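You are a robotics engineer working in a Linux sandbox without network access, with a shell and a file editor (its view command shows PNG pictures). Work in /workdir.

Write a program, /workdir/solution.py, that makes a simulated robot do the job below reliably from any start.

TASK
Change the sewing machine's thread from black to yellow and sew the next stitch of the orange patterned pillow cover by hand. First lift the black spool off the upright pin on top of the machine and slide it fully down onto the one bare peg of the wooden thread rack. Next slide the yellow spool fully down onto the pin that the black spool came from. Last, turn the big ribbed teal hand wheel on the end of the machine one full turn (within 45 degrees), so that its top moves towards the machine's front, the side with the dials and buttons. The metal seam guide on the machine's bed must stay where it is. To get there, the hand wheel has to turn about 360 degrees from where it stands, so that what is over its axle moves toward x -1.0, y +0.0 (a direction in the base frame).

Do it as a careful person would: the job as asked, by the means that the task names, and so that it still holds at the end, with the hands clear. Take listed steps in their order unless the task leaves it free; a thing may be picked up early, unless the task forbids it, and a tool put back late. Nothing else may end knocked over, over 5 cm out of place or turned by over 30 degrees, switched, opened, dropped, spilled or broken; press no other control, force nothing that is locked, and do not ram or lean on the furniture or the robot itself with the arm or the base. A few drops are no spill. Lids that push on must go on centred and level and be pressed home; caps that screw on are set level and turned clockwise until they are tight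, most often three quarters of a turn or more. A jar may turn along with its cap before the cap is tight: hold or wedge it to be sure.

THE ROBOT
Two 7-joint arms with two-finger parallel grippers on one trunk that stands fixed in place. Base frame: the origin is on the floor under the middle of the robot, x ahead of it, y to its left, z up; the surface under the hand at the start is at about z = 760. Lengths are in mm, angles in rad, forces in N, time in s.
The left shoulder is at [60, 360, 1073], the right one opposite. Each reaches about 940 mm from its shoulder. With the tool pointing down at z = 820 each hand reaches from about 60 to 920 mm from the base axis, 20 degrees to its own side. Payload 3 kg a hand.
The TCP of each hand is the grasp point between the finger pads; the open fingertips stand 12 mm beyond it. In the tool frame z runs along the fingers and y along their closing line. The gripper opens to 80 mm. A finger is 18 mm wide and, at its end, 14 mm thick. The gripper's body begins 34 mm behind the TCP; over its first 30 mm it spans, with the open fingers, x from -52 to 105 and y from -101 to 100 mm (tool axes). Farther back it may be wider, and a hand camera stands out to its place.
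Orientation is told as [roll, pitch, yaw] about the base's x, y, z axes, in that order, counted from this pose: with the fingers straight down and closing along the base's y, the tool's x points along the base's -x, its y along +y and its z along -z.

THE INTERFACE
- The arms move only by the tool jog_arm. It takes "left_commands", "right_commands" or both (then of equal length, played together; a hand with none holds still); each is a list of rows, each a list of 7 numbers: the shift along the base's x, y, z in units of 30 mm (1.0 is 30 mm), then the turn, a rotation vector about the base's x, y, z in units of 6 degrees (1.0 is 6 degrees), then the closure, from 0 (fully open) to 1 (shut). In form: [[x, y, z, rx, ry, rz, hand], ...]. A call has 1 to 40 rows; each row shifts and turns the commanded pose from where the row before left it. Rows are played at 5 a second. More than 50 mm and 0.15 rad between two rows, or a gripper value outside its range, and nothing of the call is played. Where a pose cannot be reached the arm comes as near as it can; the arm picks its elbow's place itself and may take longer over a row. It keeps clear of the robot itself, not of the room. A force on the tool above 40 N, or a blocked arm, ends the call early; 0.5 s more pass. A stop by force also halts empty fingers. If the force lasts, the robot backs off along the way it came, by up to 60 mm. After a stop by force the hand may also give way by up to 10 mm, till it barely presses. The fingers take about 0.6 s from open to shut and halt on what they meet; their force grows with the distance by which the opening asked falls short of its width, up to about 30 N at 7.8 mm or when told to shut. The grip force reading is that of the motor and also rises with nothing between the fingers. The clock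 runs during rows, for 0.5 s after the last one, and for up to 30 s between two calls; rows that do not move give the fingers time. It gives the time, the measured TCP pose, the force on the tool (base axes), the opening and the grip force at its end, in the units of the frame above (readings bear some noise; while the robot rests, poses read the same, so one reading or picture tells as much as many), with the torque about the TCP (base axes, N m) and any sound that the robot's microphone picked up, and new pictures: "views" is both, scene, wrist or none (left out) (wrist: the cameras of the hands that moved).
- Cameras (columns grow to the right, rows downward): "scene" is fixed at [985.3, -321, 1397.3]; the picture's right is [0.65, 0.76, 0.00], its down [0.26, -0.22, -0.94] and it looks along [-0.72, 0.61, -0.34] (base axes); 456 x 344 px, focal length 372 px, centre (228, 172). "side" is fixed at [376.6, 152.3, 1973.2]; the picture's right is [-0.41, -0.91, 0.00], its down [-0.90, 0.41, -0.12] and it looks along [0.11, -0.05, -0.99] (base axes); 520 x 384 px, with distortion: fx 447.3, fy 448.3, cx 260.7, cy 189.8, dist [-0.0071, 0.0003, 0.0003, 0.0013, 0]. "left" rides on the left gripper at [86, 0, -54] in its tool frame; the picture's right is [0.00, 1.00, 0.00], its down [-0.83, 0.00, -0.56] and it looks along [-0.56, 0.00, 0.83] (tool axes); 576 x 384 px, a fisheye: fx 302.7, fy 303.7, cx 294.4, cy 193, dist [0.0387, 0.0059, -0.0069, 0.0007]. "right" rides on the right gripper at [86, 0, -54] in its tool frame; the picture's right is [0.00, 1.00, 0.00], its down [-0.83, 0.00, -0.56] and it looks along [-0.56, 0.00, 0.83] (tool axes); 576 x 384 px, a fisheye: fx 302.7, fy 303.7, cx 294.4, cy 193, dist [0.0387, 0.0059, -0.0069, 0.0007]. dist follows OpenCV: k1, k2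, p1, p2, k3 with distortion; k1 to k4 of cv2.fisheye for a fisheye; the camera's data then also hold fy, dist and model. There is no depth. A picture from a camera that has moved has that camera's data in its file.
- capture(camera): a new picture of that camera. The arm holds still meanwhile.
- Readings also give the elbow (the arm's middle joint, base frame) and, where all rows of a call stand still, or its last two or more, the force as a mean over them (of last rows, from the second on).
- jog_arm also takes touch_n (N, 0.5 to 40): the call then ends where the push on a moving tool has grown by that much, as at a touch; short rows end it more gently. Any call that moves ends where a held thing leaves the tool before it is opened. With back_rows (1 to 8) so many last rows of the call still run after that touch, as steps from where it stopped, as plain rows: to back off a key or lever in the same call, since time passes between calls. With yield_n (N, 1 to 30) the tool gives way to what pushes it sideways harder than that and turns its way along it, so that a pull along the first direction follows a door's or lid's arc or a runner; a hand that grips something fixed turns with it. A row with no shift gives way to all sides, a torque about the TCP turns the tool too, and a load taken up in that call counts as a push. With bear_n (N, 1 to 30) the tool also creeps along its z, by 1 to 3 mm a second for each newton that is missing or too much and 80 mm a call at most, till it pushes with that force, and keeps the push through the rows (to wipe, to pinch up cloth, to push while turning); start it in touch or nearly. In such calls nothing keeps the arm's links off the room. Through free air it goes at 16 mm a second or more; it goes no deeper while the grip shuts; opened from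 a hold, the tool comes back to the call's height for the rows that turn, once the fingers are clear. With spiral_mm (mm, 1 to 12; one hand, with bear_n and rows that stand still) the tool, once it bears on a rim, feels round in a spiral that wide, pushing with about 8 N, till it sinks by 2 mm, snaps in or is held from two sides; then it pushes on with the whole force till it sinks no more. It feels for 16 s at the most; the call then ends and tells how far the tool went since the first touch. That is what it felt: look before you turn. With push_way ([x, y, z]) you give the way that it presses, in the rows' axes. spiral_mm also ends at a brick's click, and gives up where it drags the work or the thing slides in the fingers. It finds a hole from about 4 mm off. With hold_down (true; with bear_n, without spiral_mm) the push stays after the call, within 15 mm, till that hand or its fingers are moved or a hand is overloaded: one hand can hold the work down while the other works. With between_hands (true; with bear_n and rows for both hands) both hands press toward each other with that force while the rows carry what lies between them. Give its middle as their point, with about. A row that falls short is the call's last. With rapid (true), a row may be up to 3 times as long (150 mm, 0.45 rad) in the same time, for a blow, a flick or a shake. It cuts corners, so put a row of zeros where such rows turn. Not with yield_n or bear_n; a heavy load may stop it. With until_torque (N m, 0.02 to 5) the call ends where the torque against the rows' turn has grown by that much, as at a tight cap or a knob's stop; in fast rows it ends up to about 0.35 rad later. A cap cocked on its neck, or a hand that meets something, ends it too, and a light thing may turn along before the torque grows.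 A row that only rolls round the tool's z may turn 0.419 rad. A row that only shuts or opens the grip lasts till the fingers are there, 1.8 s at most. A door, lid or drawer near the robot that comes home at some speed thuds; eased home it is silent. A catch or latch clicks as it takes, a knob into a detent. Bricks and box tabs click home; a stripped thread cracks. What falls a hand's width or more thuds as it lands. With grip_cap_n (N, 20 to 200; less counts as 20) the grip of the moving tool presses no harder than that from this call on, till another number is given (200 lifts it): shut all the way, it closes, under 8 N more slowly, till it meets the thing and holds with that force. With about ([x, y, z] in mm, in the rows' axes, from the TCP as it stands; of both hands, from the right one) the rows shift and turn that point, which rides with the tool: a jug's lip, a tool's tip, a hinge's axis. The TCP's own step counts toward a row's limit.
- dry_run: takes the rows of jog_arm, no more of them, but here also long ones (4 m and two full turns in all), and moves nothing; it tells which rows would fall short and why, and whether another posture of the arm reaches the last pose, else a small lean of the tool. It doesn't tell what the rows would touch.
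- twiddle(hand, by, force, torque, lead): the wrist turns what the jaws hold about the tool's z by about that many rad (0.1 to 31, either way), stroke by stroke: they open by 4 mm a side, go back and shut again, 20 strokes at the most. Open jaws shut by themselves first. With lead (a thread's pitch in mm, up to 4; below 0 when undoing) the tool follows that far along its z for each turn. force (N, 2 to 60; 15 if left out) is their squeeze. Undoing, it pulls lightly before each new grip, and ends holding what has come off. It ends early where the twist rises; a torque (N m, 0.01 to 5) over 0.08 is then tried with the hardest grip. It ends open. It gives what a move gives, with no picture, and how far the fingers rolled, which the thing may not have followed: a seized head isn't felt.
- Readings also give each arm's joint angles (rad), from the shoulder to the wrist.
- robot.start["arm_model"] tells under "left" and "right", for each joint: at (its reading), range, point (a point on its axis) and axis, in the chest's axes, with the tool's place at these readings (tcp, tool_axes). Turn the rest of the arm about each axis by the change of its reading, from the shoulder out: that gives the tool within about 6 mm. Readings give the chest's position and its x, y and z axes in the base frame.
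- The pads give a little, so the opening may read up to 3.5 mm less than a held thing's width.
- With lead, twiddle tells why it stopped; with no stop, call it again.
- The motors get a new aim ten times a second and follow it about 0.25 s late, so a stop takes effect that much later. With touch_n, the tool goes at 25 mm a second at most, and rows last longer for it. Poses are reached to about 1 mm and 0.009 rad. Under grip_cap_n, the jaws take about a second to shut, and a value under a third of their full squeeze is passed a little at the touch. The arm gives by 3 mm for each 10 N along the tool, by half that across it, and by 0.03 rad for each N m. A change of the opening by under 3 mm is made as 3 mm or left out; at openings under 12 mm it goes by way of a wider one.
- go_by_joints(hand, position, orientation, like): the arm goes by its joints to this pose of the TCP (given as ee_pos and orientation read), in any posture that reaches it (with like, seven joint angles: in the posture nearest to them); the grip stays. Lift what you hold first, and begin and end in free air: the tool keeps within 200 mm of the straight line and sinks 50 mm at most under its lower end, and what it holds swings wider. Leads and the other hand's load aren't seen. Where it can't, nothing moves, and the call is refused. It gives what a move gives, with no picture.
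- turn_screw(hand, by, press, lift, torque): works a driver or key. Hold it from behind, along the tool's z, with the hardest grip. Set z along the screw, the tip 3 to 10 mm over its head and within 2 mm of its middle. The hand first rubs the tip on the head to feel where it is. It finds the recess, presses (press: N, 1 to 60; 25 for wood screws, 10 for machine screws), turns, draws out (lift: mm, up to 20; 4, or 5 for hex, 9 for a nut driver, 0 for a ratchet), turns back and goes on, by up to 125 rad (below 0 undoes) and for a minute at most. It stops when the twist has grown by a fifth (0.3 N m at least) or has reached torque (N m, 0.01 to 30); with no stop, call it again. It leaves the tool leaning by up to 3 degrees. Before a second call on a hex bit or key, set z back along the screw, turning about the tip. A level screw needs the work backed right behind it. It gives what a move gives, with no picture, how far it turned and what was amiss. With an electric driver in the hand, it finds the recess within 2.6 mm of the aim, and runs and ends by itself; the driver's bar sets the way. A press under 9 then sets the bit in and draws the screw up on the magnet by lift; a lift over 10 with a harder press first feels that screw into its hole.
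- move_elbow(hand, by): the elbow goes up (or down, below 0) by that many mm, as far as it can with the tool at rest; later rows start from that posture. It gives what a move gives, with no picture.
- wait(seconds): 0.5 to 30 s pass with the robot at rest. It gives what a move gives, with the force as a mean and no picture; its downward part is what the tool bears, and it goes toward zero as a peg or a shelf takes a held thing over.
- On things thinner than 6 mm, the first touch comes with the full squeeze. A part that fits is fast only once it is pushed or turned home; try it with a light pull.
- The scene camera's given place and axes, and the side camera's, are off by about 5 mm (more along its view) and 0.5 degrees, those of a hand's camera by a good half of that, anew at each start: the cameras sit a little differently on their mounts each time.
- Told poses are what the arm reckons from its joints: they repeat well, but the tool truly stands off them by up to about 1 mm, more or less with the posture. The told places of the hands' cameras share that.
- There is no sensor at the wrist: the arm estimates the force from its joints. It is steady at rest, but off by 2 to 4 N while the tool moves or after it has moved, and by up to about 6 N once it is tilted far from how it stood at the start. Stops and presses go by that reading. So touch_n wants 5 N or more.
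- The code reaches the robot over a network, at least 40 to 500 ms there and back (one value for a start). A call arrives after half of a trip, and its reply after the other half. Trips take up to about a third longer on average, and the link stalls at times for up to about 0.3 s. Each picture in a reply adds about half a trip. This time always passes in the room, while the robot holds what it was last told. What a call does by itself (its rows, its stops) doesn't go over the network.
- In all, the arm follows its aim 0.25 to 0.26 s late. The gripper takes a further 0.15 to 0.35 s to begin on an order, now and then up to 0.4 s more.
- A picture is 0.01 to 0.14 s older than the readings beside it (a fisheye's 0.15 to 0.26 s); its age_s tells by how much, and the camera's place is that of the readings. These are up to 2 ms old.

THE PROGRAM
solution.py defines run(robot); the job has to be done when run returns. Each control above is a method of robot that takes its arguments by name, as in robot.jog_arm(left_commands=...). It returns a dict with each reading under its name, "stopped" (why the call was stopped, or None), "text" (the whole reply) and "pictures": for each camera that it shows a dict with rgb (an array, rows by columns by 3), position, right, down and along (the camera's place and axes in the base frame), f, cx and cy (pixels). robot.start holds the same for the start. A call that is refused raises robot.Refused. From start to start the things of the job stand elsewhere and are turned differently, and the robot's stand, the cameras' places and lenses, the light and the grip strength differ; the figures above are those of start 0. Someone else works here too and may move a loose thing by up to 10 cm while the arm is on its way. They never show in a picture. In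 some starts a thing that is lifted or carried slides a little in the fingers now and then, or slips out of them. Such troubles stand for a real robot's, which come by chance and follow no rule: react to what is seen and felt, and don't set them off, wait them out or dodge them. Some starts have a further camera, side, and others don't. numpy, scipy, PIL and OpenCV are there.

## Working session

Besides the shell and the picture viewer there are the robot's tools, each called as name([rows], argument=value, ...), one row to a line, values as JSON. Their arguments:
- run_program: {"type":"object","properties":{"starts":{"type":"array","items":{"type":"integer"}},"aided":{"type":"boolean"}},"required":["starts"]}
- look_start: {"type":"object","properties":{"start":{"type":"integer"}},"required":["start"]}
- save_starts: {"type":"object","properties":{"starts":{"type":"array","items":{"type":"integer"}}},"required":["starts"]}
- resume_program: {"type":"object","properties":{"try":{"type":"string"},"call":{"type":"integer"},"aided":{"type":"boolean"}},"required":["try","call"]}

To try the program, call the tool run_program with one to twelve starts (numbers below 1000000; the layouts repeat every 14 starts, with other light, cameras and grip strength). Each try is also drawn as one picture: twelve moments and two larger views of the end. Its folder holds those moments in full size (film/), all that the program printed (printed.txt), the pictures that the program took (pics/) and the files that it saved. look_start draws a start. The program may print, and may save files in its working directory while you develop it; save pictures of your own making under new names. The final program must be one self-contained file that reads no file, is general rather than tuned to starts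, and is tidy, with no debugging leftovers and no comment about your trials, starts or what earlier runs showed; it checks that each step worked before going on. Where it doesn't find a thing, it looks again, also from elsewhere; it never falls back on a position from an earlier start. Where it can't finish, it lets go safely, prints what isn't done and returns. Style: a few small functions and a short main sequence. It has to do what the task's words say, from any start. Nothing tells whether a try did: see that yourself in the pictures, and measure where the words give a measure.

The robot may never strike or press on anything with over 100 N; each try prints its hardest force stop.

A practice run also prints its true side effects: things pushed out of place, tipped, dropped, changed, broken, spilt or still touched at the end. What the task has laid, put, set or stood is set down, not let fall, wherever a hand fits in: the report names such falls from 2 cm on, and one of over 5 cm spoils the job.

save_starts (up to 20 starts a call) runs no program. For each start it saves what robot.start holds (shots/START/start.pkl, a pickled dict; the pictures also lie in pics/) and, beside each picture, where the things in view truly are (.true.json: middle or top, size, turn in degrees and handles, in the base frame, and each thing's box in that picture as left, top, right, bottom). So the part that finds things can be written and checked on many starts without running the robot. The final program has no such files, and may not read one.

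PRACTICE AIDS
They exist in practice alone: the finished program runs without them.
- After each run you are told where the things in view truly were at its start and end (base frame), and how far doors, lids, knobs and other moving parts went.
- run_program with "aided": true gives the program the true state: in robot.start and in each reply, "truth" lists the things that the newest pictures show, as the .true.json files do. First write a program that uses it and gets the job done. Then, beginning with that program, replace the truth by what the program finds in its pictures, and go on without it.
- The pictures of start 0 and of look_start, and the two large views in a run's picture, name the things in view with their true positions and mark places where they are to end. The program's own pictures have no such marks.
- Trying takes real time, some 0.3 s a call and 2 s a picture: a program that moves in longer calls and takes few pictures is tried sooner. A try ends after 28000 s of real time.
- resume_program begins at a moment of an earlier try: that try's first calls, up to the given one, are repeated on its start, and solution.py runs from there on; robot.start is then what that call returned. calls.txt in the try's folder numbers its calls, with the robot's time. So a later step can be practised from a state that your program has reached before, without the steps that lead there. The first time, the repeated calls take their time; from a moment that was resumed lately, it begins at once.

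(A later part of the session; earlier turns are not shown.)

```bash
cd /workdir
for s in 3 7; do echo == $s; grep -v "^l .*  $\|^r \|lag\|heading" runs/009_start$s/out.txt | cut -c1-190 | sed -n 14,75p; done
```

```text
== 3
l 42.9 [ 712.6  357.9 1165.     0.     0.     1.6] [-0.8 -0.4  0.5] F [ 0.9 -1.1  0.7] w 80.1 pic7 
l 44.7 [ 713.6  322.9 1165.     0.     0.     1.6] [-0.2 -0.6  0.3] F [0.7 0.6 0.8] w 80.1 pic8 
    guesses [(0.99, [723, 320, 1082, 0, 0, 28]), (0.75, [717, 320, 1065, 28, 0, 0])]
    fit_spool [ 722.25  321.01 1081.95   -0.13    0.09   28.  ] 0.94 0.98 fit#0
l 53.6 [ 722.7  320.8 1092.     0.     0.     0.5] [-0.4  0.7  0.8] F [0.8 0.8 1.2] w 44.0 pic9 
    fit_spool [ 722.15  321.28 1082.29   -0.13    0.08   28.  ] 1.00 1.00 fit#1
l 57.9 [ 722.7  320.8 1162.     0.     0.     0.5] [ -0.4   0.7 -21.2] F [ 0.  -0.6 -0.3] w 0.0 pic10 stopped in row 5 (left hand): the held thing left the tool; the comman
    TROUBLE the spool is not in the fingers
l 65.2 [ 500.  440. 1240.    0.    0.    0.] [-0.2 -0.2 -0.1] F [0.5 0.9 0.5] w 44.0 pic11 
    guesses [(0.52, [649, 504, 851, 0, 28, 0]), (0.49, [706, 348, 1065, -14, 24, 0]), (0.47, [649, 438, 851, 14, 24, 0]), (0.45, [661, 489, 868, 0, 0, 28]), (0.45, [655, 447, 868, 0, 0, 28])
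l 70.9 [582.7 468.9 950.1   0.  -20.    0.5] [ 0.2 -0.2  0.4] F [ 1.9 -1.9  0.1] w 44.0 pic12 
l 72.9 [582.1 538.9 950.1   0.  -20.    0.5] [ 0.3 -0.9 -0.3] F [ 1.5 -1.2  0.4] w 44.0 pic13 
l 74.7 [582.4 503.9 950.1   0.  -20.    0.5] [ 0.1 -0.4  0.2] F [ 1.1 -1.4  1.6] w 44.0 pic14 
    guesses [(0.5, [652, 483, 868, 0, 0, 28]), (0.48, [655, 507, 851, 0, 28, 0]), (0.33, [655, 531, 851, 0, 28, 0]), (0.25, [592, 438, 771, -14, 24, 0]), (0.24, [595, 522, 771, -7, 27, 0])]
    fit_spool [659.14 481.43 860.    -0.09  -0.04  28.  ] 0.24 0.01 fit#2
    fit_spool [642.91 509.85 855.57  -0.45  28.     0.01] 0.46 0.00 fit#3
    fit_spool [667.95 500.93 838.41   5.79  27.39   0.01] 0.27 0.13 fit#4
l 80.3 [582.7 402.9 950.1   0.  -20.    0.5] [0.3 0.1 0.4] F [ 1.8 -0.8 -0.2] w 44.0 pic15 
l 82.1 [582.1 472.9 950.1   0.  -20.    0.5] [0.  0.3 0.7] F [ 1.9 -2.4 -0.3] w 44.0 pic16 
l 83.8 [582.4 437.9 950.1   0.  -20.    0.5] [-0.2  0.4 -0.1] F [-0.5  0.4  0. ] w 44.0 pic17 
    guesses [(0.41, [652, 462, 868, 0, 0, 28]), (0.36, [601, 399, 788, 0, 0, 28]), (0.33, [595, 390, 771, 14, 24, 0]), (0.3, [592, 408, 771, -14, 24, 0]), (0.27, [592, 441, 771, 14, 24, 0])]
    fit_spool [650.9  439.98 848.78  -0.02  28.    -0.05] 0.32 -0.05 fit#5
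l 88.6 [554.2 453.5 997.1   0.  -20.    0.5] [0.  0.3 0.1] F [ 1.4  0.5 -0.3] w 44.0 pic18 
l 90.6 [553.6 523.5 997.1   0.  -20.    0.5] [-0.3  0.3  0.1] F [ 0.7 -2.   0.2] w 44.0 pic19 
l 92.4 [553.9 488.5 997.1   0.  -20.    0.5] [0.2 0.7 0.1] F [1.7 0.  0.6] w 44.0 pic20 
    guesses [(0.27, [649, 543, 851, 27, 7, 0]), (0.26, [646, 477, 868, 0, 0, 28]), (0.25, [643, 543, 868, 0, 0, 28])]
    fit_spool [625.55 488.24 897.84   0.02  -0.06  28.  ] 0.27 0.15 fit#6
l 98.2 [ 500.  150. 1240.    0.    0.    0.] [0.9 0.6 0.2] F [ 1.1 -0.3 -0.4] w 44.0 pic21 
    guesses [(1.0, [722, 320, 1082, 0, 0, 28]), (0.74, [719, 320, 1065, 27, 7, 0]), (0.65, [743, 332, 1065, 24, 14, 0]), (0.62, [728, 197, 868, 0, 0, 28]), (0.62, [659, 539, 851, 28, 0, 0])]
l 104.0 [678.   96.2 997.1   0.  -20.   45.5] [0.4 0.1 0. ] F [ 1.1  0.  -0.2] w 44.0 pic22 
l 105.8 [628.1 145.3 997.1   0.  -20.   45.5] [0.4 0.3 0.2] F [ 3.1 -0.7 -1.2] w 44.0 pic23 
l 107.4 [653.  120.7 997.1   0.  -20.   45.5] [ 0.5  0.6 -0.1] F [ 1.4 -0.3 -0.4] w 44.0 pic24 
    guesses [(0.52, [743, 194, 771, 20, 20, 0]), (0.5, [779, 170, 771, 14, 24, 0]), (0.5, [689, 146, 788, 0, 0, 28]), (0.5, [698, 152, 788, 0, 0, 28]), (0.5, [710, 149, 771, 20, 20, 0])]
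    fit_spool [744.9  198.62 771.36  11.59  15.2   20.46] 0.26 0.31 fit#7
    fit_spool [759.02 158.18 797.    19.17  20.41  -0.  ] 0.16 0.24 fit#8
    fit_spool [720.72 187.66 881.58  -0.05  -0.05  28.  ] 0.18 0.24 fit#9
l 116.8 [552.3 503.3 979.5   0.  -20.    0.5] [ 0.4 -0.1  0.5] F [ 0.6 -0.6  0.7] w 44.0 pic25 
l 118.8 [551.7 573.3 979.5   0.  -20.    0.5] [0.3 0.3 0.1] F [ 0.3 -1.4  0.2] w 44.0 pic26 
l 120.7 [552.  538.3 979.5   0.  -20.    0.5] [ 0.2 -0.1  0.5] F [ 2.2 -0.1  0.7] w 44.0 pic27 
    guesses [(0.41, [602, 587, 868, 0, 0, 28]), (0.35, [653, 482, 868, 0, 0, 28]), (0.32, [593, 470, 771, -14, 24, 0]), (0.29, [593, 524, 771, 14, 24, 0]), (0.2, [623, 548, 868, 0, 0, 28])]
    fit_spool [641.98 541.62 869.18  26.69   8.48  -0.09] 0.17 -0.01 fit#10
l 126.0 [ 330.  440. 1240.    0.   10.    0.] [ 0.5  0.2 -0.5] F [ 0.5 -0.8 -0.4] w 44.0 pic28 
    guesses [(0.66, [656, 544, 851, 28, 0, 0]), (0.63, [653, 544, 868, 0, 0, 28]), (0.56, [458, -56, 802, 0, 0, 28]), (0.39, [665, 586, 851, -20, 20, 0]), (0.3, [734, 646, 771, 20, 20, 0])]
l 134.2 [451.9 -91.1 885.3   0.    0.    0.5] [0.7 0.  0.1] F [0.7 0.5 0. ] w 44.0 pic29 
l 136.0 [451.3 -21.1 885.3   0.    0.    0.5] [0.1 0.4 0.3] F [ 0.2 -1.1  0.8] w 44.0 pic30 
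l 137.6 [451.6 -56.1 885.3   0.    0.    0.5] [ 0.2  0.1 -0. ] F [ 0.5  0.3 -0.2] w 44.0 pic31 
    guesses [(0.73, [452, -56, 802, 0, 0, 28]), (0.47, [410, 1, 788, 0, 0, 28]), (0.4, [407, -5, 802, 0, 0, 28]), (0.38, [413, 7, 771, 14, 24, 0]), (0.38, [410, 1, 785, 20, 20, 0])]
    fit_spool [454.02 -55.16 802.7    0.05   0.12  28.  ] 0.95 0.69 fit#11
l 146.9 [454.7 -55.3 812.7   0.    0.  -44.5] [-0.6  0.   0.9] F [ 1.1 -0.3  0.1] w 44.0 pic32 
    fit_spool [453.82 -54.52 803.1   -0.06   0.16  28.  ] 0.94 0.78 fit#12
l 151.7 [454.7 -55.3 838.7   0.    0.  -44.5] [-0.5  0.2  0.2] F [ 1.4 -0.8 -1.4] w 21.4 pic33 
    fit_spool [453.36 -55.01 828.72  -0.04   0.03  28.  ] 0.99 0.36 fit#13
    HOLD [  0.68  -0.54  10.18  -0.     0.05 -28.  ] 0.99
l 155.7 [403.7  48.8 942.4   0.    0.    0.4] [ 0.5 -0.7  0.8] F [-0.6 -0.2 -0.2] w 21.4 pic34 
    see_rack (array([424.08,  61.54, 830.37]), np.float64(-0.5733188565058358))
    fit_spool [402.8   47.31 932.57  -0.1   -0.    28.  ] 0.96 0.25 fit#14
    HOLD [  1.43  -0.81  10.63   0.04   0.05 -28.  ] 0.96
l 158.8 [401.5  62.6 887.    0.1   0.1  -0.6] [ 0.2 -0.4 -0.2] F [ 0.6 -1.   1.5] w 0.0  INDUCED DROP
    TROUBLE the spool is not in the fingers
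l 166.2 [ 330.  150. 1240.    0.   10.    0.] [-0.2 -0.5  0.4] F [0.6 0.4 0.6] w 44.4 pic35 
    guesses [(0.6, [644, 537, 851, 27, 7, 0]), (0.5, [716, 198, 868, 0, 0, 28]), (0.5, [716, 198, 868, 0, 0, 28]), (0.5, [725, 201, 851, 28, 0, 0]), (0.47, [644, 426, 851, 14, 24, 0])]
l 172.9 [665.3  97.4 997.1   0.  -20.   45.5] [0.6 0.4 0.4] F [ 1.1 -0.9  0.2] w 44.4 pic36 
== 7
l 49.6 [ 663.3  256.5 1165.     0.     0.    -0.3] [0.2 0.1 0.5] F [-1.3  0.1  0.1] w 79.9 pic7 
l 51.6 [ 663.1  221.5 1165.     0.     0.    -0.3] [ 0.5 -0.2  0.5] F [-1.3  0.3 -1.1] w 79.9 pic8 
    guesses [(0.91, [670, 222, 1082, 0, 0, 28]), (0.75, [666, 222, 1065, 28, 0, 0])]
    fit_spool [ 671.31  222.27 1082.96   -0.04   -0.     28.  ] 0.94 0.75 fit#0
l 62.1 [ 671.6  221.9 1093.     0.     0.     0.4] [-0.5  0.9 -0.3] F [-0.3  0.   0.4] w 43.9 pic9 
    fit_spool [ 671.03  222.43 1082.79   -0.06    0.04   28.  ] 0.99 0.80 fit#1
l 68.5 [ 671.6  221.9 1163.     0.     0.     0.4] [-0.4  0.6 -0.2] F [-1.3  0.3 -0.9] w 21.4 pic10 
    fit_spool [ 671.23  222.68 1152.9    -0.04    0.14   28.  ] 0.98 0.13 fit#2
    fit_spool [ 671.56  222.71 1156.41    0.      0.09   28.  ] 0.58 0.16 fit#3
    fit_spool [ 668.09  222.73 1156.98    0.29    0.17   28.  ] 0.45 0.02 fit#4
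    fit_spool [ 671.23  222.68 1152.9    -0.04    0.14   28.  ] 0.98 0.13 fit#5
    fit_spool [ 671.23  222.68 1152.89   -0.04    0.14   28.  ] 0.98 0.13 fit#6
    fit_spool [ 671.51  222.68 1146.39    0.07    0.08   28.  ] 0.45 0.10 fit#7
    fit_spool [ 672.22  222.7  1144.06   -0.1     0.08   28.  ] 0.51 0.21 fit#8
    fit_spool [ 671.31  222.64 1139.56    0.02    0.07   28.  ] 0.38 0.02 fit#9
    fit_spool [ 671.31  222.64 1139.55    0.02    0.07   28.  ] 0.39 0.02 fit#10
    fit_spool [ 671.16  222.6  1131.68    0.02    0.05   28.  ] 0.29 -0.09 fit#11
    fit_spool [ 671.63  222.62 1131.02   -0.04    0.03   28.  ] 0.27 -0.05 fit#12
    fit_spool [ 671.5   222.61 1131.32   -0.01    0.04   28.  ] 0.28 -0.08 fit#13
    fit_spool [ 671.42  222.6  1131.32   -0.      0.05   28.  ] 0.28 -0.08 fit#14
    fit_spool [ 671.54  222.59 1125.79   -0.      0.04   28.  ] 0.22 -0.03 fit#15
    fit_spool [ 671.55  222.57 1122.26   -0.03    0.01   28.  ] 0.16 -0.26 fit#16
    fit_spool [ 669.06  222.83 1148.05   26.47   -1.57    8.98] 0.32 0.67 fit#17
    fit_spool [ 664.68  223.29 1152.21   27.52   -2.11    4.69] 0.32 0.55 fit#18
    fit_spool [ 671.89  222.73 1148.23   -5.19   -0.16   27.52] 0.53 -0.03 fit#19
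    fit_spool [ 672.38  222.7  1150.21   -1.87    0.04   27.94] 0.64 -0.01 fit#20
    fit_spool [ 672.46  222.7  1150.17   -1.77    0.05   27.94] 0.64 0.06 fit#21
    fit_spool [ 671.52  222.69 1147.65    2.96    0.22   27.84] 0.65 0.33 fit#22
    fit_spool [ 658.18  223.82 1155.87   27.6    -2.05    4.22] 0.34 0.56 fit#23
    fit_spool [ 670.19  222.59 1148.52   -7.19   -0.43   27.06] 0.48 -0.03 fit#24
    HOLD [ -0.08   0.16   9.9    0.18   0.2  -28.  ] 0.52
l 77.0 [353.7 -49.9 942.2   0.    0.    0.3] [185.1 158.7 220.5] F [-1.   0.9  0.2] w 0.0  INDUCED DROP
    TROUBLE the spool is not in the fingers
l 84.4 [ 500.  150. 1240.    0.    0.    0.] [-0.2 -0.1  0.3] F [-0.6  0.8  0. ] w 43.9 pic11 
    guesses [(0.6, [404, -154, 802, 0, 0, 28]), (0.58, [605, 326, 851, 7, 27, 0]), (0.55, [713, 257, 1065, 0, 28, 0]), (0.5, [695, -31, 771, 0, 28, 0]), (0.47, [587, -337, 771, -7, 27, 0])]
l 92.6 [ 397.6 -189.3  885.1    0.     0.     0.4] [ 0.2 -0.3  0.2] F [-1.1  0.  -0.5] w 43.9 pic12 
l 94.9 [ 397.  -119.3  885.1    0.     0.     0.4] [ 0.1 -0.5 -0. ] F [-0.8 -0.4  0.3] w 43.9 pic13 
l 96.9 [ 397.3 -154.3  885.1    0.     0.     0.4] [ 0.2 -0.5  0.2] F [-0.5  1.2 -0.4] w 43.9 pic14 
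    guesses [(0.66, [407, -151, 771, 28, 0, 0]), (0.52, [401, -151, 802, 0, 0, 28]), (0.49, [356, -103, 802, 0, 0, 28]), (0.43, [332, -148, 785, 0, 28, 0]), (0.34, [329, -166, 788, 0, 0, 28]
    fit_spool [ 395.72 -153.77  785.98   27.56   -1.03   -4.83] 0.22 0.54 fit#25
    fit_spool [ 403.36 -153.69  802.53    0.06    0.04   28.  ] 0.89 0.57 fit#26
l 108.4 [ 403.5 -153.6  812.5    0.     0.   -44.6] [-0.2 -0.2 -0.4] F [-0.8 -0.4  0.1] w 43.9 pic15 
    fit_spool [ 403.38 -153.14  803.25   -0.1     0.19   28.  ] 0.91 0.81 fit#27
l 113.9 [ 403.5 -153.6  838.5    0.     0.   -44.6] [-0.5 -0.2 -0.5] F [-1.9  0.3 -1.6] w 21.4 pic16 
    fit_spool [ 402.66 -153.12  829.2    -0.06    0.09   28.  ] 0.96 0.45 fit#28
    HOLD [  0.72   0.25   8.8    0.11   0.02 -28.  ] 0.96
l 118.4 [353.7 -49.9 942.2   0.    0.    0.3] [0.2 0.6 0.4] F [-0.4 -0.2 -0.2] w 21.4 pic17 
    see_rack (array([373.48, -35.25, 830.16]), np.float64(-0.39152588597375876))
    fit_spool [353.31 -49.1  933.78  -0.13   0.08  28.  ] 0.93 0.13 fit#29
    fit_spool [353.68 -49.08 936.28  -0.16   0.09  28.  ] 0.51 0.30 fit#30
    fit_spool [350.81 -49.36 937.48   0.14   0.06  28.  ] 0.39 -0.05 fit#31
    fit_spool [353.31 -49.1  933.78  -0.13   0.08  28.  ] 0.93 0.13 fit#32
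    fit_spool [354.02 -49.09 932.87  -0.18   0.06  28.  ] 0.62 0.16 fit#33
    fit_spool [354.03 -49.14 925.27  -0.22   0.08  28.  ] 0.44 0.13 fit#34
    fit_spool [354.06 -49.14 925.21  -0.22   0.08  28.  ] 0.44 0.13 fit#35
    fit_spool [353.35 -49.17 920.7   -0.13   0.07  28.  ] 0.37 0.10 fit#36
    fit_spool [353.38 -49.16 918.07  -0.14   0.06  28.  ] 0.33 0.08 fit#37
    fit_spool [353.16 -49.17 915.18  -0.15   0.07  28.  ] 0.25 -0.07 fit#38
    fit_spool [353.17 -49.2  914.16  -0.17   0.11  28.  ] 0.25 0.01 fit#39
    fit_spool [353.22 -49.17 909.56  -0.16   0.06  28.  ] 0.20 0.09 fit#40
    fit_spool [350.95 -49.25 904.85  -0.15  -0.03  28.  ] 0.20 0.04 fit#41
    fit_spool [351.12 -49.24 904.43  -0.15  -0.03  28.  ] 0.19 0.04 fit#42
```

```bash
cd /workdir && for s in 1 2 3 4 5 6 7 8 9 10 11 12; do echo == $s; grep -B3 "left the tool\|INDUCED" runs/009_start$s/out.txt | grep "^l " | cut -c1-140; done
```

```text
== 1
l 75.9 [406.1  35.4 885.6  -0.2   0.2  -0.3] [-0.1  0.6 -0.3] F [-1.6 -1.6  1.3] w 21.5 pic14 
l 77.6 [405.9   0.4 885.7  -0.2   0.2  -0.3] [ 0.   0.4 -0.4] F [-1.8 -1.3  1.1] w 21.5 pic15 
l 81.1 [405.7   0.3 865.7  -0.2   0.2  -0.3] [ 0.1  0.2 -0.4] F [-2.8 -2.5  2.2] w 0.0  INDUCED DROP
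l 135.5 [ 723.4  272.3 1171.2   -0.3    0.1   -0.3] [-191.9  -72.5 -240.8] F [-1.8 -0.9  1.8] w 0.0  INDUCED DROP
l 162.6 [550.5 206.5 775.3   0.  -20.   10.3] [-0.2  0.2 -0.4] F [-2.  -0.6  2.5] w 19.4  
l 163.8 [550.5 206.5 781.3   0.  -20.   10.3] [0.  0.2 0.3] F [-2.3 -1.2  1.7] w 19.4  
l 165.2 [550.5 206.5 811.3   0.  -20.   10.3] [-0.5  0.4  0.1] F [-2.8 -1.4  1.6] w 19.4  
l 172.8 [482.3 218.4 850.6  -0.1  69.8  90. ] [ 0.   0.4 28.4] F [-4.2 -2.2  0.7] w 0.0  stopped in row 29 (left hand): the held thing left 
== 2
l 179.7 [ 672.8  221.8 1172.9    0.1   -0.2    0.5] [-127.5  -32.5   -0.2] F [-1.8  0.2  0.9] w 0.0  INDUCED DROP
== 3
l 55.3 [ 722.7  320.8 1092.     0.     0.     0.5] [-0.4  0.7  0.8] F [1.2 0.7 1.2] w 21.4  
l 56.5 [ 722.7  320.8 1098.     0.     0.     0.5] [-0.3  0.9  1. ] F [ 0.3  0.  -0.1] w 21.4  
l 57.9 [ 722.7  320.8 1162.     0.     0.     0.5] [ -0.4   0.7 -21.2] F [ 0.  -0.6 -0.3] w 0.0 pic10 stopped in row 5 (left hand): the held
l 158.8 [401.5  62.6 887.    0.1   0.1  -0.6] [ 0.2 -0.4 -0.2] F [ 0.6 -1.   1.5] w 0.0  INDUCED DROP
l 214.4 [449.8 165.9 899.1   0.    0.  -44.5] [-0.5 -0.8 -9. ] F [ 0.5  0.5 -1.1] w 0.0  stopped in row 6 (left hand): the held thing left t
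== 4
l 65.8 [ 671.   270.8 1162.9    0.     0.    -0.4] [-0.4 -0.3  0. ] F [-1.  -1.2 -0.9] w 21.4 pic10 
l 70.2 [352.9  -0.3 942.4   0.    0.   -0.4] [140.6 120.2 195.6] F [-1.3  0.3 -0.1] w 0.0  INDUCED DROP
l 195.3 [462.5 310.7 825.1   0.    0.   -0.4] [0.1 0.5 0.4] F [-1.2  0.1  0. ] w 21.1 pic33 
l 197.6 [ 670.7  271.  1173.4   -0.2   -0.    -0.4] [-181.8   34.4 -169.4] F [-1.5  0.8 -0.3] w 0.0  stopped in row 6 (left hand): the held 
== 5
l 62.6 [ 622.2  271.  1161.     0.     0.     1. ] [ 0.1 -0.5 -0.2] F [ 1.3  0.1 -1.2] w 21.4 pic10 
l 67.6 [302.7  -1.6 941.8   0.    0.    0.8] [ 88.7  75.7 121.2] F [ 1.8  1.3 -1.2] w 0.0  INDUCED DROP
== 6
l 74.9 [ 720.7  271.2 1162.9    0.     0.     0.4] [0.2 0.4 0.5] F [-0.5  0.1 -2.1] w 21.4 pic10 
l 81.7 [403.1  -0.2 942.    0.    0.    0.2] [17.9 15.5 25.2] F [ 0.4 -1.2  0.2] w 0.0  INDUCED DROP
== 7
l 77.0 [353.7 -49.9 942.2   0.    0.    0.3] [185.1 158.7 220.5] F [-1.   0.9  0.2] w 0.0  INDUCED DROP
== 8
l 71.4 [357.5  49.9 886.9   0.1  -0.1  -0.1] [0.7 0.3 0. ] F [ 0.1 -0.1 -1.6] w 21.4  
l 73.2 [357.4  14.9 886.8   0.1  -0.1  -0.1] [1.  0.7 0.2] F [-0.7 -0.3 -0.1] w 21.4 pic13 
l 76.7 [357.5  84.9 886.9   0.1  -0.1  -0.1] [0.7 0.6 0.6] F [-0.2 -0.4 -1.5] w 0.0  INDUCED DROP
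== 9
l 74.3 [355.7   1.4 886.1  -0.1  -0.1  -1.3] [ 0.8  0.1 -0.1] F [ 0.5 -2.7 -1.4] w 0.0  INDUCED DROP
l 277.9 [ 673.   272.4 1171.1    0.1   -0.3   -0.8] [-29.3  12.4   0.2] F [ 0.7 -2.4 -0.2] w 0.0  INDUCED DROP
== 10
l 65.0 [ 672.2  270.7 1166.9    0.     0.    -0.1] [-0.6  1.   0.2] F [-2.2  0.6 -0.6] w 21.5  
l 70.8 [353.6  -0.9 943.    0.    0.   -0.2] [17.  15.7 24.8] F [-2.   0.3  1. ] w 0.0  INDUCED DROP
== 11
l 62.0 [ 670.8  322.2 1163.7    0.     0.     0.3] [-0.6  0.6  0. ] F [-1.3 -0.9  0.7] w 21.4 pic10 
l 65.5 [354.3  50.  942.4   0.    0.    0.4] [210.9 181.6 221.4] F [ 0.1 -0.2  1.2] w 0.0  INDUCED DROP
== 12
l 163.6 [ 669.7  271.2 1198.3    1.3    0.2   -0.1] [-160.6   22.1 -101.8] F [-0.1 -0.8 -1.1] w 0.0  INDUCED DROP
l 245.2 [436.2 253.  777.8   0.    0.  -26. ] [-0.7  0.1 -0.4] F [-1.  -1.4  0. ] w 55.8  
l 246.5 [436.2 253.  783.8   0.    0.  -26. ] [-0.3 -0.1 -0.6] F [-1.3 -0.6  0.2] w 55.8  
l 247.8 [436.2 253.  803.8   0.    0.  -26. ] [-0.4 -0.2 -0.5] F [-0.2 -0.7 -2.6] w 55.8  
l 249.4 [430.6 252.4 823.4   0.    0.  -26. ] [-0.2  0.  -0.1] F [-0.5 -0.7 -0.5] w 44.5  stopped in row 2 (left hand): the held thing left 
l 524.8 [431.1 253.1 803.9   0.    0.  -21.5] [ 0.4 -0.5  0.3] F [ 0.8 -1.4 -0.2] w 55.8  
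l 526.2 [430.6 252.4 823.4   0.    0.  -21.5] [ 0.3 -0.1 -0. ] F [-0.8 -0.1 -0.7] w 55.8  
l 527.3 [430.6 252.4 823.4   0.    0.  -21.5] [ 0.4 -0.1 -0. ] F [-0.8  0.  -0.7] w 55.8  
l 529.0 [430.6 252.4 786.4   0.    0.  -21.5] [ 2.8 -0.7  5.4] F [ 0.7  0.1 -0.7] w 0.0  stopped in row 5 (left hand): the held thing left t
l 628.4 [431.7 252.2 778.1   0.    0.  -21. ] [-0.1 -0.   0.4] F [-0.6 -1.6  2.4] w 79.8  
l 630.1 [431.7 252.2 778.1   0.    0.  -21. ] [-0.2  0.1  0.4] F [-0.5 -1.5  2.4] w 55.7  
l 631.5 [431.7 252.2 784.1   0.    0.  -21. ] [-0.3  0.1  0.2] F [-0.3 -1.2  0.4] w 55.7  
l 632.6 [431.7 252.2 804.1   0.    0.  -21. ] [-0.4 -0.4  1.1] F [-0.7 -1.5  0. ] w 45.6  stopped in row 3 (left hand): the held thing left 
```

```bash
cd /workdir && F='^l .*  $\|^r \|lag\|heading\|fit_spool'; echo == 8; sed -n '/INDUCED/,$p' runs/009_start8/out.txt | cut -c1-170 | grep -v "fit_spool.* 0\.[0-5][0-9] " | head -50; echo == 9; sed -n '/INDUCED/,$p' runs/009_start9/out.txt | cut -c1-170 | grep -v '^l .*  $'| head -48
```

```text
== 8
l 76.7 [357.5  84.9 886.9   0.1  -0.1  -0.1] [0.7 0.6 0.6] F [-0.2 -0.4 -1.5] w 0.0  INDUCED DROP
    TROUBLE the spool is not in the fingers
l 77.9 [358.2  85.5 887.5   0.1  -0.1  -0.1] [ 0.  -0.5 -0.1] F [-0.4 -0.6 -1.7] w 44.3  
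l 80.0 [358.2  85.5 947.5   0.1  -0.1  -0.1] [-0.6 -0.5 -0.3] F [-0.4  0.4 -1. ] w 44.3  
l 82.8 [ 330.  150. 1240.    0.   10.    0.] [ 0.2 -0.4 -0.2] F [ 0.1 -0.9  0. ] w 44.3  
l 84.5 [ 330.  150. 1240.    0.   10.    0.] [ 0.5 -0.3 -0.4] F [ 0.3 -0.7 -0.3] w 44.3 pic14 
    guesses [(0.75, [421, 81, 785, 28, 0, 0]), (0.75, [421, 81, 785, 28, 0, 0]), (0.72, [424, 81, 771, 28, 0, 0]), (0.72, [424, 81, 771, 28, 0, 0]), (0.7, [442, 81, 789, 
l 88.9 [414.3  80.7 868.4   0.    0.    0.2] [-0.3  0.3 -0.7] F [ 0.   0.1 -0.2] w 44.3  
l 89.9 [414.3  80.7 868.4   0.    0.    0.2] [-0.1 -0.5 -0. ] F [-0.2  0.9 -0.6] w 44.3  
l 91.8 [414.4  45.7 868.4   0.    0.    0.2] [ 0.2 -0.3 -0.2] F [ 0.7  0.9 -0.4] w 44.3 pic15 
l 93.6 [414.2 115.7 868.4   0.    0.    0.2] [-0.  -0.6 -0.4] F [-0.5 -0.4 -0.4] w 44.3 pic16 
l 95.3 [414.3  80.7 868.4   0.    0.    0.2] [ 0.1 -0.3 -0. ] F [-0.4 -0.1 -0.6] w 44.3 pic17 
    guesses [(0.95, [421, 81, 785, 27, 7, 0]), (0.94, [430, 81, 771, 27, 7, 0]), (0.7, [421, 84, 789, 0, 0, 28]), (0.67, [415, 81, 803, 0, 0, 28]), (0.62, [403, 51, 803, 
    fit_spool [419.63  81.11 786.14  27.83   3.09  -0.33] 0.91 0.82 fit#5
l 99.5 [414.3  80.7 868.4   0.    0.    0.2] [ 0.1 -0.3 -0. ] F [-0.5 -0.2 -0.8] w 79.9  
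l 101.9 [427.4  82.  853.9   0.   45.    6.3] [ 0.3 -0.3 -0.1] F [-2.6 -1.1 -0.4] w 79.9  
l 102.9 [427.4  82.  853.9   0.   45.    6.3] [ 0.2 -0.4 -0.1] F [-2.5 -1.1 -0.4] w 79.9  
l 104.3 [427.4  82.  818.9   0.   45.    6.3] [-0.1  0.3 -0.3] F [-1.5 -0.7  2. ] w 79.9  
l 105.9 [427.4  81.6 793.9   0.   45.    6.3] [-0.4  0.3 -0.2] F [-1.7 -2.2  1.8] w 79.9  
l 108.1 [427.4  81.6 793.9   0.   45.    6.3] [-0.1  0.5 -0.1] F [-2.  -2.4  1.8] w 19.3  
l 109.4 [427.4  81.6 799.9   0.   45.    6.3] [-0.1 -0.1 -0. ] F [-1.4 -2.4  0.2] w 19.3  
l 110.6 [427.4  81.6 819.9   0.   45.    6.3] [ 0.2 -0.   0.2] F [-2.2 -1.7 -0.5] w 19.3  
    TROUBLE the left arm has no clear way
l 112.6 [427.4  81.6 879.9   0.   45.    6.3] [ 0.2 -0.   0.1] F [-0.3 -1.  -0.7] w 19.3  
l 114.9 [427.4  81.6 939.9   0.   45.    6.3] [-0.2  0.3  0.3] F [-0.4 -0.4 -0.9] w 19.3  
l 117.2 [427.4  81.6 999.9   0.   45.    6.3] [ 0.2 -0.1  0.2] F [-0.6 -0.9 -0.2] w 19.1  
l 119.5 [ 427.4   81.6 1059.9    0.    45.     6.3] [-0.2  0.1 -0. ] F [-1.4 -1.1  0. ] w 19.1  
l 121.8 [ 427.4   81.6 1119.9    0.    45.     6.3] [-0.2  0.1 -0. ] F [-1.4 -1.5 -1.3] w 19.1  
l 124.1 [ 427.4   81.6 1179.9    0.    45.     6.3] [-0.4 -0.2  0.1] F [-0.7 -1.1  0.7] w 19.1  
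r 125.2 [ 300. -600. 1250.    0.    0.    0.] [0. 0. 0.] F [ 1.6  0.7 -0.8] w 79.9  
r 126.0 [ 300. -600. 1250.    0.    0.    0.] [0. 0. 0.] F [ 1.7  0.8 -0.7] w 79.9  
    real 1367.12 cpu 11.41
== 9
l 74.3 [355.7   1.4 886.1  -0.1  -0.1  -1.3] [ 0.8  0.1 -0.1] F [ 0.5 -2.7 -1.4] w 0.0  INDUCED DROP
    TROUBLE the spool is not in the fingers
l 82.6 [ 330. -140. 1240.    0.   10.    0.] [ 0.  -0.1  0.2] F [ 0.4 -1.3 -0.1] w 43.8 pic12 
    guesses [(0.76, [683, 154, 867, 0, 0, 28]), (0.75, [365, 25, 801, 0, 0, 28]), (0.72, [368, 31, 787, 0, 0, 28]), (0.44, [371, 40, 770, 7, 27, 0]), (0.4, [125, -455, 77
l 90.1 [358.  -10.4 884.2   0.    0.   -0.8] [ 0.2  0.8 -0.4] F [ 0.4  0.1 -0.1] w 43.8 pic13 
l 92.1 [358.9  59.6 884.2   0.    0.   -0.8] [ 0.   0.8 -0.4] F [ 0.7 -1.8 -0.8] w 43.8 pic14 
l 94.0 [358.4  24.6 884.2   0.    0.   -0.8] [-0.2  0.5 -0.1] F [0.4 0.4 0.7] w 43.8 pic15 
    guesses [(0.99, [362, 25, 801, 0, 0, 28]), (0.84, [374, 28, 770, 27, 7, 0]), (0.83, [371, 28, 787, 0, 0, 28]), (0.75, [356, 28, 784, 28, 0, 0]), (0.56, [416, -2, 770,
    fit_spool [362.53  26.49 799.98   0.22  -0.01  28.  ] 0.65 1.00 fit#4
l 105.4 [362.4  27.  810.    0.    0.  -90.8] [-0.4 -0.6  0. ] F [ 1.1 -0.7  0.5] w 43.8 pic16 
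    fit_spool [362.1   17.82 792.66  -0.02   0.02  28.  ] 0.37 0.43 fit#5
    TROUBLE the black spool is no longer between the fingers
l 115.8 [355.7  -8.4 882.9   0.    0.   -0.8] [-0.2  0.4 -0.2] F [ 0.5 -0.4  0.2] w 43.8 pic17 
l 117.8 [356.6  61.6 882.9   0.    0.   -0.8] [-0.3  0.  -0.3] F [ 1.1 -1.7 -0.7] w 43.8 pic18 
l 119.5 [356.1  26.6 882.9   0.    0.   -0.8] [-0.7  0.7 -0.3] F [ 1.  -1.4 -0.1] w 43.8 pic19 
    guesses [(0.99, [372, 29, 787, 0, 0, 28]), (0.99, [363, 26, 801, 0, 0, 28]), (0.86, [375, 26, 770, 27, 7, 0]), (0.75, [357, 26, 784, 28, 0, 0]), (0.54, [402, 2, 801, 
    fit_spool [362.56  26.45 800.47   0.1    0.03  28.  ] 0.66 1.00 fit#6
l 131.0 [362.1  27.  810.5   0.    0.  -90.8] [ 0.3  0.3 -0.2] F [ 0.2 -0.3  0.8] w 43.8 pic20 
    fit_spool [362.    18.6  796.63   0.06  -0.01  28.  ] 0.34 0.35 fit#7
    TROUBLE the black spool is no longer between the fingers
l 141.4 [355.7  -8.5 883.4   0.    0.   -0.8] [ 0.8  0.2 -0. ] F [ 1.3 -0.1  0.7] w 43.8 pic21 
l 143.4 [356.6  61.5 883.4   0.    0.   -0.8] [ 0.7 -0.2 -0. ] F [-1.  -2.4 -1.3] w 43.8 pic22 
l 145.2 [356.2  26.5 883.4   0.    0.   -0.8] [ 0.7  0.2 -0.4] F [ 1.   0.8 -0.9] w 43.8 pic23 
    guesses [(1.0, [363, 26, 801, 0, 0, 28]), (0.88, [372, 29, 787, 0, 0, 28]), (0.84, [375, 26, 770, 27, 7, 0]), (0.75, [357, 26, 784, 28, 0, 0]), (0.57, [417, -1, 770, 
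    fit_spool [362.57  26.7  800.5    0.1    0.07  28.  ] 0.75 1.00 fit#8
l 156.6 [362.2  27.4 810.5   0.    0.  -90.8] [0.4 0.  0.3] F [-0.2 -1.3  1.6] w 43.8 pic24 
    fit_spool [361.62  23.2  801.34   0.02   0.02  28.  ] 0.35 0.21 fit#9
    TROUBLE the black spool is no longer between the fingers
l 166.9 [355.7  -8.2 883.4   0.    0.   -0.8] [-0.   0.  -0.3] F [ 0.  -0.1 -0.3] w 43.8 pic25 
l 169.0 [356.6  61.8 883.4   0.    0.   -0.8] [-0.2  0.  -0.5] F [ 0.4 -2.  -1.3] w 43.8 pic26 
l 170.8 [356.2  26.8 883.4   0.    0.   -0.8] [-0.6  0.1 -0.6] F [ 1.  -0.7 -0.1] w 43.8 pic27 
    guesses [(0.99, [372, 30, 787, 0, 0, 28]), (0.99, [363, 27, 801, 0, 0, 28]), (0.84, [375, 27, 770, 27, 7, 0]), (0.75, [357, 27, 784, 28, 0, 0]), (0.52, [402, 0, 801, 
    fit_spool [362.14  26.53 802.09  -0.    -0.01  28.  ] 0.76 0.97 fit#10
l 182.3 [361.6  27.  812.1   0.    0.  -90.8] [0.4 0.  0.1] F [-0.3 -1.1 -0.1] w 43.8 pic28 
    fit_spool [361.65  23.54 801.45  -0.05   0.03  28.  ] 0.40 0.25 fit#11
l 187.5 [361.6  27.  838.1   0.    0.  -90.8] [ 0.  -0.1  0.1] F [ 0.5 -1.6 -1.7] w 21.4 pic29 
    fit_spool [361.96  22.93 827.56  -0.14   0.04  28.  ] 0.65 0.39 fit#12
    fit_spool [361.97  23.09 830.28  -0.1   -0.07  28.  ] 0.45 0.48 fit#13
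    fit_spool [361.96  22.94 827.57  -0.14   0.04  28.  ] 0.65 0.39 fit#14
    fit_spool [361.96  22.93 827.56  -0.14   0.04  28.  ] 0.65 0.39 fit#15
    fit_spool [361.97  22.9  820.37  -0.08   0.02  28.  ] 0.36 -0.14 fit#16
    fit_spool [362.    23.16 815.78  -0.05  -0.01  28.  ] 0.34 -0.05 fit#17
    fit_spool [362.02  23.16 815.13  -0.07  -0.01  28.  ] 0.30 -0.05 fit#18
    fit_spool [362.02  23.16 815.12  -0.06  -0.01  28.  ] 0.30 -0.05 fit#19
    fit_spool [362.03  23.22 807.37  -0.02   0.04  28.  ] 0.22 -0.23 fit#20
    fit_spool [362.03  23.19 810.34  -0.04   0.01  28.  ] 0.24 -0.11 fit#21
    fit_spool [362.37  19.04 807.42  -0.03  -0.02  28.  ] 0.21 -0.12 fit#22
    fit_spool [362.01  22.96 808.74  -0.04   0.06  28.  ] 0.23 -0.23 fit#23
```

```bash
cd /workdir && sed -n '/INDUCED/,$p' runs/009_start12/out.txt | cut -c1-150 | grep -v "fit_spool.* 0\.[0-5][0-9] " | head -64; grep -n "dry_run" runs/009_start12/calls.txt | head -5; tail -3 runs/009_start12/calls.txt | cut -c1-300
```

```text
l 163.6 [ 669.7  271.2 1198.3    1.3    0.2   -0.1] [-160.6   22.1 -101.8] F [-0.1 -0.8 -1.1] w 0.0  INDUCED DROP
    TROUBLE the spool is not in the fingers
l 164.9 [ 509.1  293.3 1096.5    0.2    0.    -0.1] [ 0.4 -0.1  0.1] F [-2.   0.6 -1.1] w 43.9  
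l 167.1 [ 509.1  293.3 1156.5    0.2    0.    -0.1] [ 0.5 -0.2 -0.2] F [ 0.7 -0.8 -0.5] w 43.9  
l 169.8 [ 330.  150. 1240.    0.   10.    0.] [ 0.2 -0.4 -0.3] F [-0.7  0.   1.7] w 43.9  
l 171.6 [ 330.  150. 1240.    0.   10.    0.] [ 0.3 -0.2 -0.2] F [ 0.4 -0.7  1.2] w 43.9 pic28 
    guesses [(0.99, [526, 200, 770, 14, 24, 0]), (0.72, [532, 209, 788, 0, 0, 28])]
l 176.2 [492.  200.  846.2   0.  -20.   -0.1] [ 0.6 -0.6  0.3] F [-2.1 -0.1  0.3] w 43.9  
l 177.3 [492.  200.  846.2   0.  -20.   -0.1] [ 0.2 -0.1  0.2] F [-1.7 -0.1  1.5] w 43.9  
l 179.0 [491.9 165.  846.2   0.  -20.   -0.1] [-0.   0.  -0.3] F [-0.9 -0.8 -1.4] w 43.9 pic29 
l 181.1 [492.  235.  846.2   0.  -20.   -0.1] [0.1 0.  0.1] F [ 1.1 -0.2  0.2] w 43.9 pic30 
l 182.9 [492.  200.  846.2   0.  -20.   -0.1] [ 0.   0.3 -0.3] F [-1.7  1.1 -0.8] w 43.9 pic31 
    guesses [(1.0, [520, 200, 770, 14, 24, 0]), (0.38, [487, 194, 788, 0, 0, 28])]
    fit_spool [525.51 200.3  770.69  12.59  25.01   0.1 ] 0.75 1.00 fit#84
l 187.3 [492.  200.  846.2   0.  -20.   -0.1] [ 0.   0.3 -0.3] F [-1.8  1.  -0.8] w 79.9  
l 197.2 [ 519.9  200.  1066.2    0.    45.  -176.7] [-1.6 -0.1 -1. ] F [-1.7  1.8 -2.9] w 79.9  
l 199.6 [ 519.9  200.   836.3    0.    45.  -176.7] [-2.2  0.1 -0.1] F [-0.7  0.7 -2.2] w 79.9  
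l 200.7 [ 519.9  200.   836.3    0.    45.  -176.7] [ 0.8  0.6 -0.2] F [-1.9  1.6 -2.8] w 79.9  
l 202.2 [ 519.9  200.   801.3    0.    45.  -176.7] [ 1.   0.  -0.7] F [-0.9  1.4 -2.8] w 79.9  
l 203.9 [ 518.8  200.   776.3    0.    45.  -176.7] [ 0.6  0.2 -0.2] F [-1.2  1.6 -1.5] w 79.9  
l 205.6 [ 518.8  200.   776.3    0.    45.  -176.7] [ 0.7  0.2 -0.1] F [-1.2  1.6 -1.5] w 57.3  
l 206.9 [ 518.8  200.   782.3    0.    45.  -176.7] [0.7 0.3 0.1] F [-2.4  0.9 -3.3] w 57.3  
l 208.2 [ 518.8  200.   802.3    0.    45.  -176.7] [ 1.1  0.  -0.2] F [-0.7  2.8 -4.5] w 57.3  
l 210.5 [ 430.6  252.4  821.1    0.    45.  -176.7] [ 0.7  0.3 -0.2] F [-0.9  2.2 -3. ] w 57.3  
l 211.6 [ 430.6  252.4  821.1    0.    45.  -176.7] [ 0.  -0.1 -0.3] F [-1.8  2.3 -2.6] w 57.3  
l 213.3 [ 430.6  252.4  784.1    0.    45.  -176.7] [-0.2 -0.2  0. ] F [-0.3  0.8 -1.7] w 57.3  
l 215.2 [ 430.6  252.4  775.6    0.    45.  -176.7] [-0.2 -0.4  0.8] F [-2.6  2.6 -1.6] w 57.3  
l 217.0 [ 430.6  252.4  775.6    0.    45.  -176.7] [-0.2 -0.4 -0.2] F [-1.8  0.7 -1.9] w 80.0  
l 219.1 [ 430.6  252.4  845.6    0.    45.  -176.7] [-0.6  0.   0.2] F [-1.2  0.8 -3.6] w 80.0  
l 226.6 [430.  252.3 853.8   0.    0.   -0.1] [0.7 0.3 1.1] F [ 0.5 -1.8 -0.4] w 80.0  
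l 227.7 [430.  252.3 853.8   0.    0.   -0.1] [-0.2 -0.5 -0. ] F [ 1.9 -0.4  0.7] w 80.0  
l 229.4 [429.9 217.3 853.8   0.    0.   -0.1] [-0.5 -0.1  0.3] F [-0.7 -1.3 -0.1] w 80.0 pic32 
l 231.5 [430.1 287.3 853.8   0.    0.   -0.1] [-0.5 -0.3 -0. ] F [ 0.4 -1.9  0.6] w 80.0 pic33 
l 233.3 [430.  252.3 853.8   0.    0.   -0.1] [-0.1 -0.3  0.3] F [-2.   0.7  0. ] w 80.0 pic34 
    guesses [(1.0, [433, 252, 770, 14, 24, 0]), (1.0, [433, 252, 770, 14, 24, 0]), (0.63, [433, 261, 788, 0, 0, 28])]
    fit_spool [436.05 253.03 769.84  12.29  25.16  -0.16] 0.74 1.00 fit#85
l 237.2 [430.  252.3 853.8   0.    0.   -0.1] [-0.1 -0.3  0.3] F [-2.1  0.7 -0.1] w 80.0  
l 239.1 [436.  253.  837.8   0.    0.  -26. ] [ 0.2 -0.2  0.7] F [-1.1 -0.5 -1.2] w 80.0  
l 240.2 [436.  253.  837.8   0.    0.  -26. ] [ 0.2 -0.3 -0.4] F [ 1.5 -1.   1.3] w 80.0  
l 241.7 [436.  253.  802.8   0.    0.  -26. ] [-0.1  0.1 -0.5] F [ 1.1 -0.8  1.5] w 80.0  
l 243.4 [436.2 253.  777.8   0.    0.  -26. ] [-0.6  0.1 -0.3] F [-1.1 -1.2  0. ] w 80.0  
l 245.2 [436.2 253.  777.8   0.    0.  -26. ] [-0.7  0.1 -0.4] F [-1.  -1.4  0. ] w 55.8  
l 246.5 [436.2 253.  783.8   0.    0.  -26. ] [-0.3 -0.1 -0.6] F [-1.3 -0.6  0.2] w 55.8  
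l 247.8 [436.2 253.  803.8   0.    0.  -26. ] [-0.4 -0.2 -0.5] F [-0.2 -0.7 -2.6] w 55.8  
l 249.4 [430.6 252.4 823.4   0.    0.  -26. ] [-0.2  0.  -0.1] F [-0.5 -0.7 -0.5] w 44.5  stopped in row 2 (left hand): the held thing left the tool; 
    TROUBLE the left arm did not get to its goal
l 251.5 [430.4 252.4 883.3   0.    0.  -26. ] [ 0.1 -0.1 -0.1] F [ 0.2  0.2 -1.2] w 0.0  
l 253.5 [430.4 252.4 883.3   0.    0.  -26. ] [ 0.1 -0.1 -0.1] F [ 0.2  0.3 -1.1] w 44.4  
l 255.7 [430.4 252.4 943.3   0.    0.  -26. ] [-0.7 -0.6  0. ] F [-1.  -1.  -0.7] w 44.4  
l 259.0 [ 330.  150. 1240.    0.   10.    0.] [0.2 0.5 0.4] F [-0.2 -1.9  1.1] w 44.4  
l 260.8 [ 330.  150. 1240.    0.   10.    0.] [-0.1 -0.1  0.4] F [ 1.1 -1.9  1.5] w 44.4 pic35 
    guesses [(0.99, [490, 242, 770, 7, 27, 0]), (0.59, [493, 248, 788, 0, 0, 28])]
l 265.5 [483.6 242.3 853.4   0.    0.   -0.1] [0.  0.1 0.2] F [-1.5 -1.4  0.2] w 44.4  
l 266.6 [483.6 242.3 853.4   0.    0.   -0.1] [ 0.1 -0.2  0.1] F [-0.5 -2.   0.4] w 44.4  
l 268.6 [483.5 207.3 853.4   0.    0.   -0.1] [ 0.4 -0.6  0. ] F [-0.5 -0.2 -0.4] w 44.4 pic36 
l 270.8 [483.6 277.3 853.4   0.    0.   -0.1] [ 0.1 -0.9  0. ] F [ 1.4 -2.8  0.4] w 44.4 pic37 
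l 272.8 [483.6 242.3 853.4   0.    0.   -0.1] [-0.1 -0.9  0.2] F [ 0.1 -0.4 -0.9] w 44.4 pic38 
    guesses [(1.0, [487, 242, 770, 7, 27, 0]), (0.6, [487, 254, 788, 0, 0, 28])]
    fit_spool [489.93 243.7  770.36  10.01  26.15  -0.11] 0.75 1.00 fit#86
l 277.1 [483.6 242.3 853.4   0.    0.   -0.1] [-0.1 -0.9  0.2] F [ 0.2 -0.4 -0.9] w 80.0  
l 279.6 [486.4 245.  840.7   0.  -20.  -20.9] [ 0.1 -0.2 -0.1] F [-0.9  1.  -0.6] w 80.0  
l 280.7 [486.4 245.  840.7   0.  -20.  -20.9] [ 0.3 -0.3  0. ] F [-0.8  0.9  0.1] w 80.0  
l 282.3 [486.4 245.  805.7   0.  -20.  -20.9] [ 0.4 -0.2  0.5] F [ 0.3 -0.6 -1.5] w 80.0  
l 283.9 [486.  245.3 780.7   0.  -20.  -20.9] [0.3 0.2 0.4] F [ 0.7 -1.2  1.2] w 80.0  
1:1 0.1 s dry_run
4:4 7.5 s dry_run
5:5 7.7 s dry_run
8:8 12.6 s dry_run
11:11 17.2 s dry_run
435 719.4 s jog_arm
436 720.3 s jog_arm
437 721.4 s jog_arm
```

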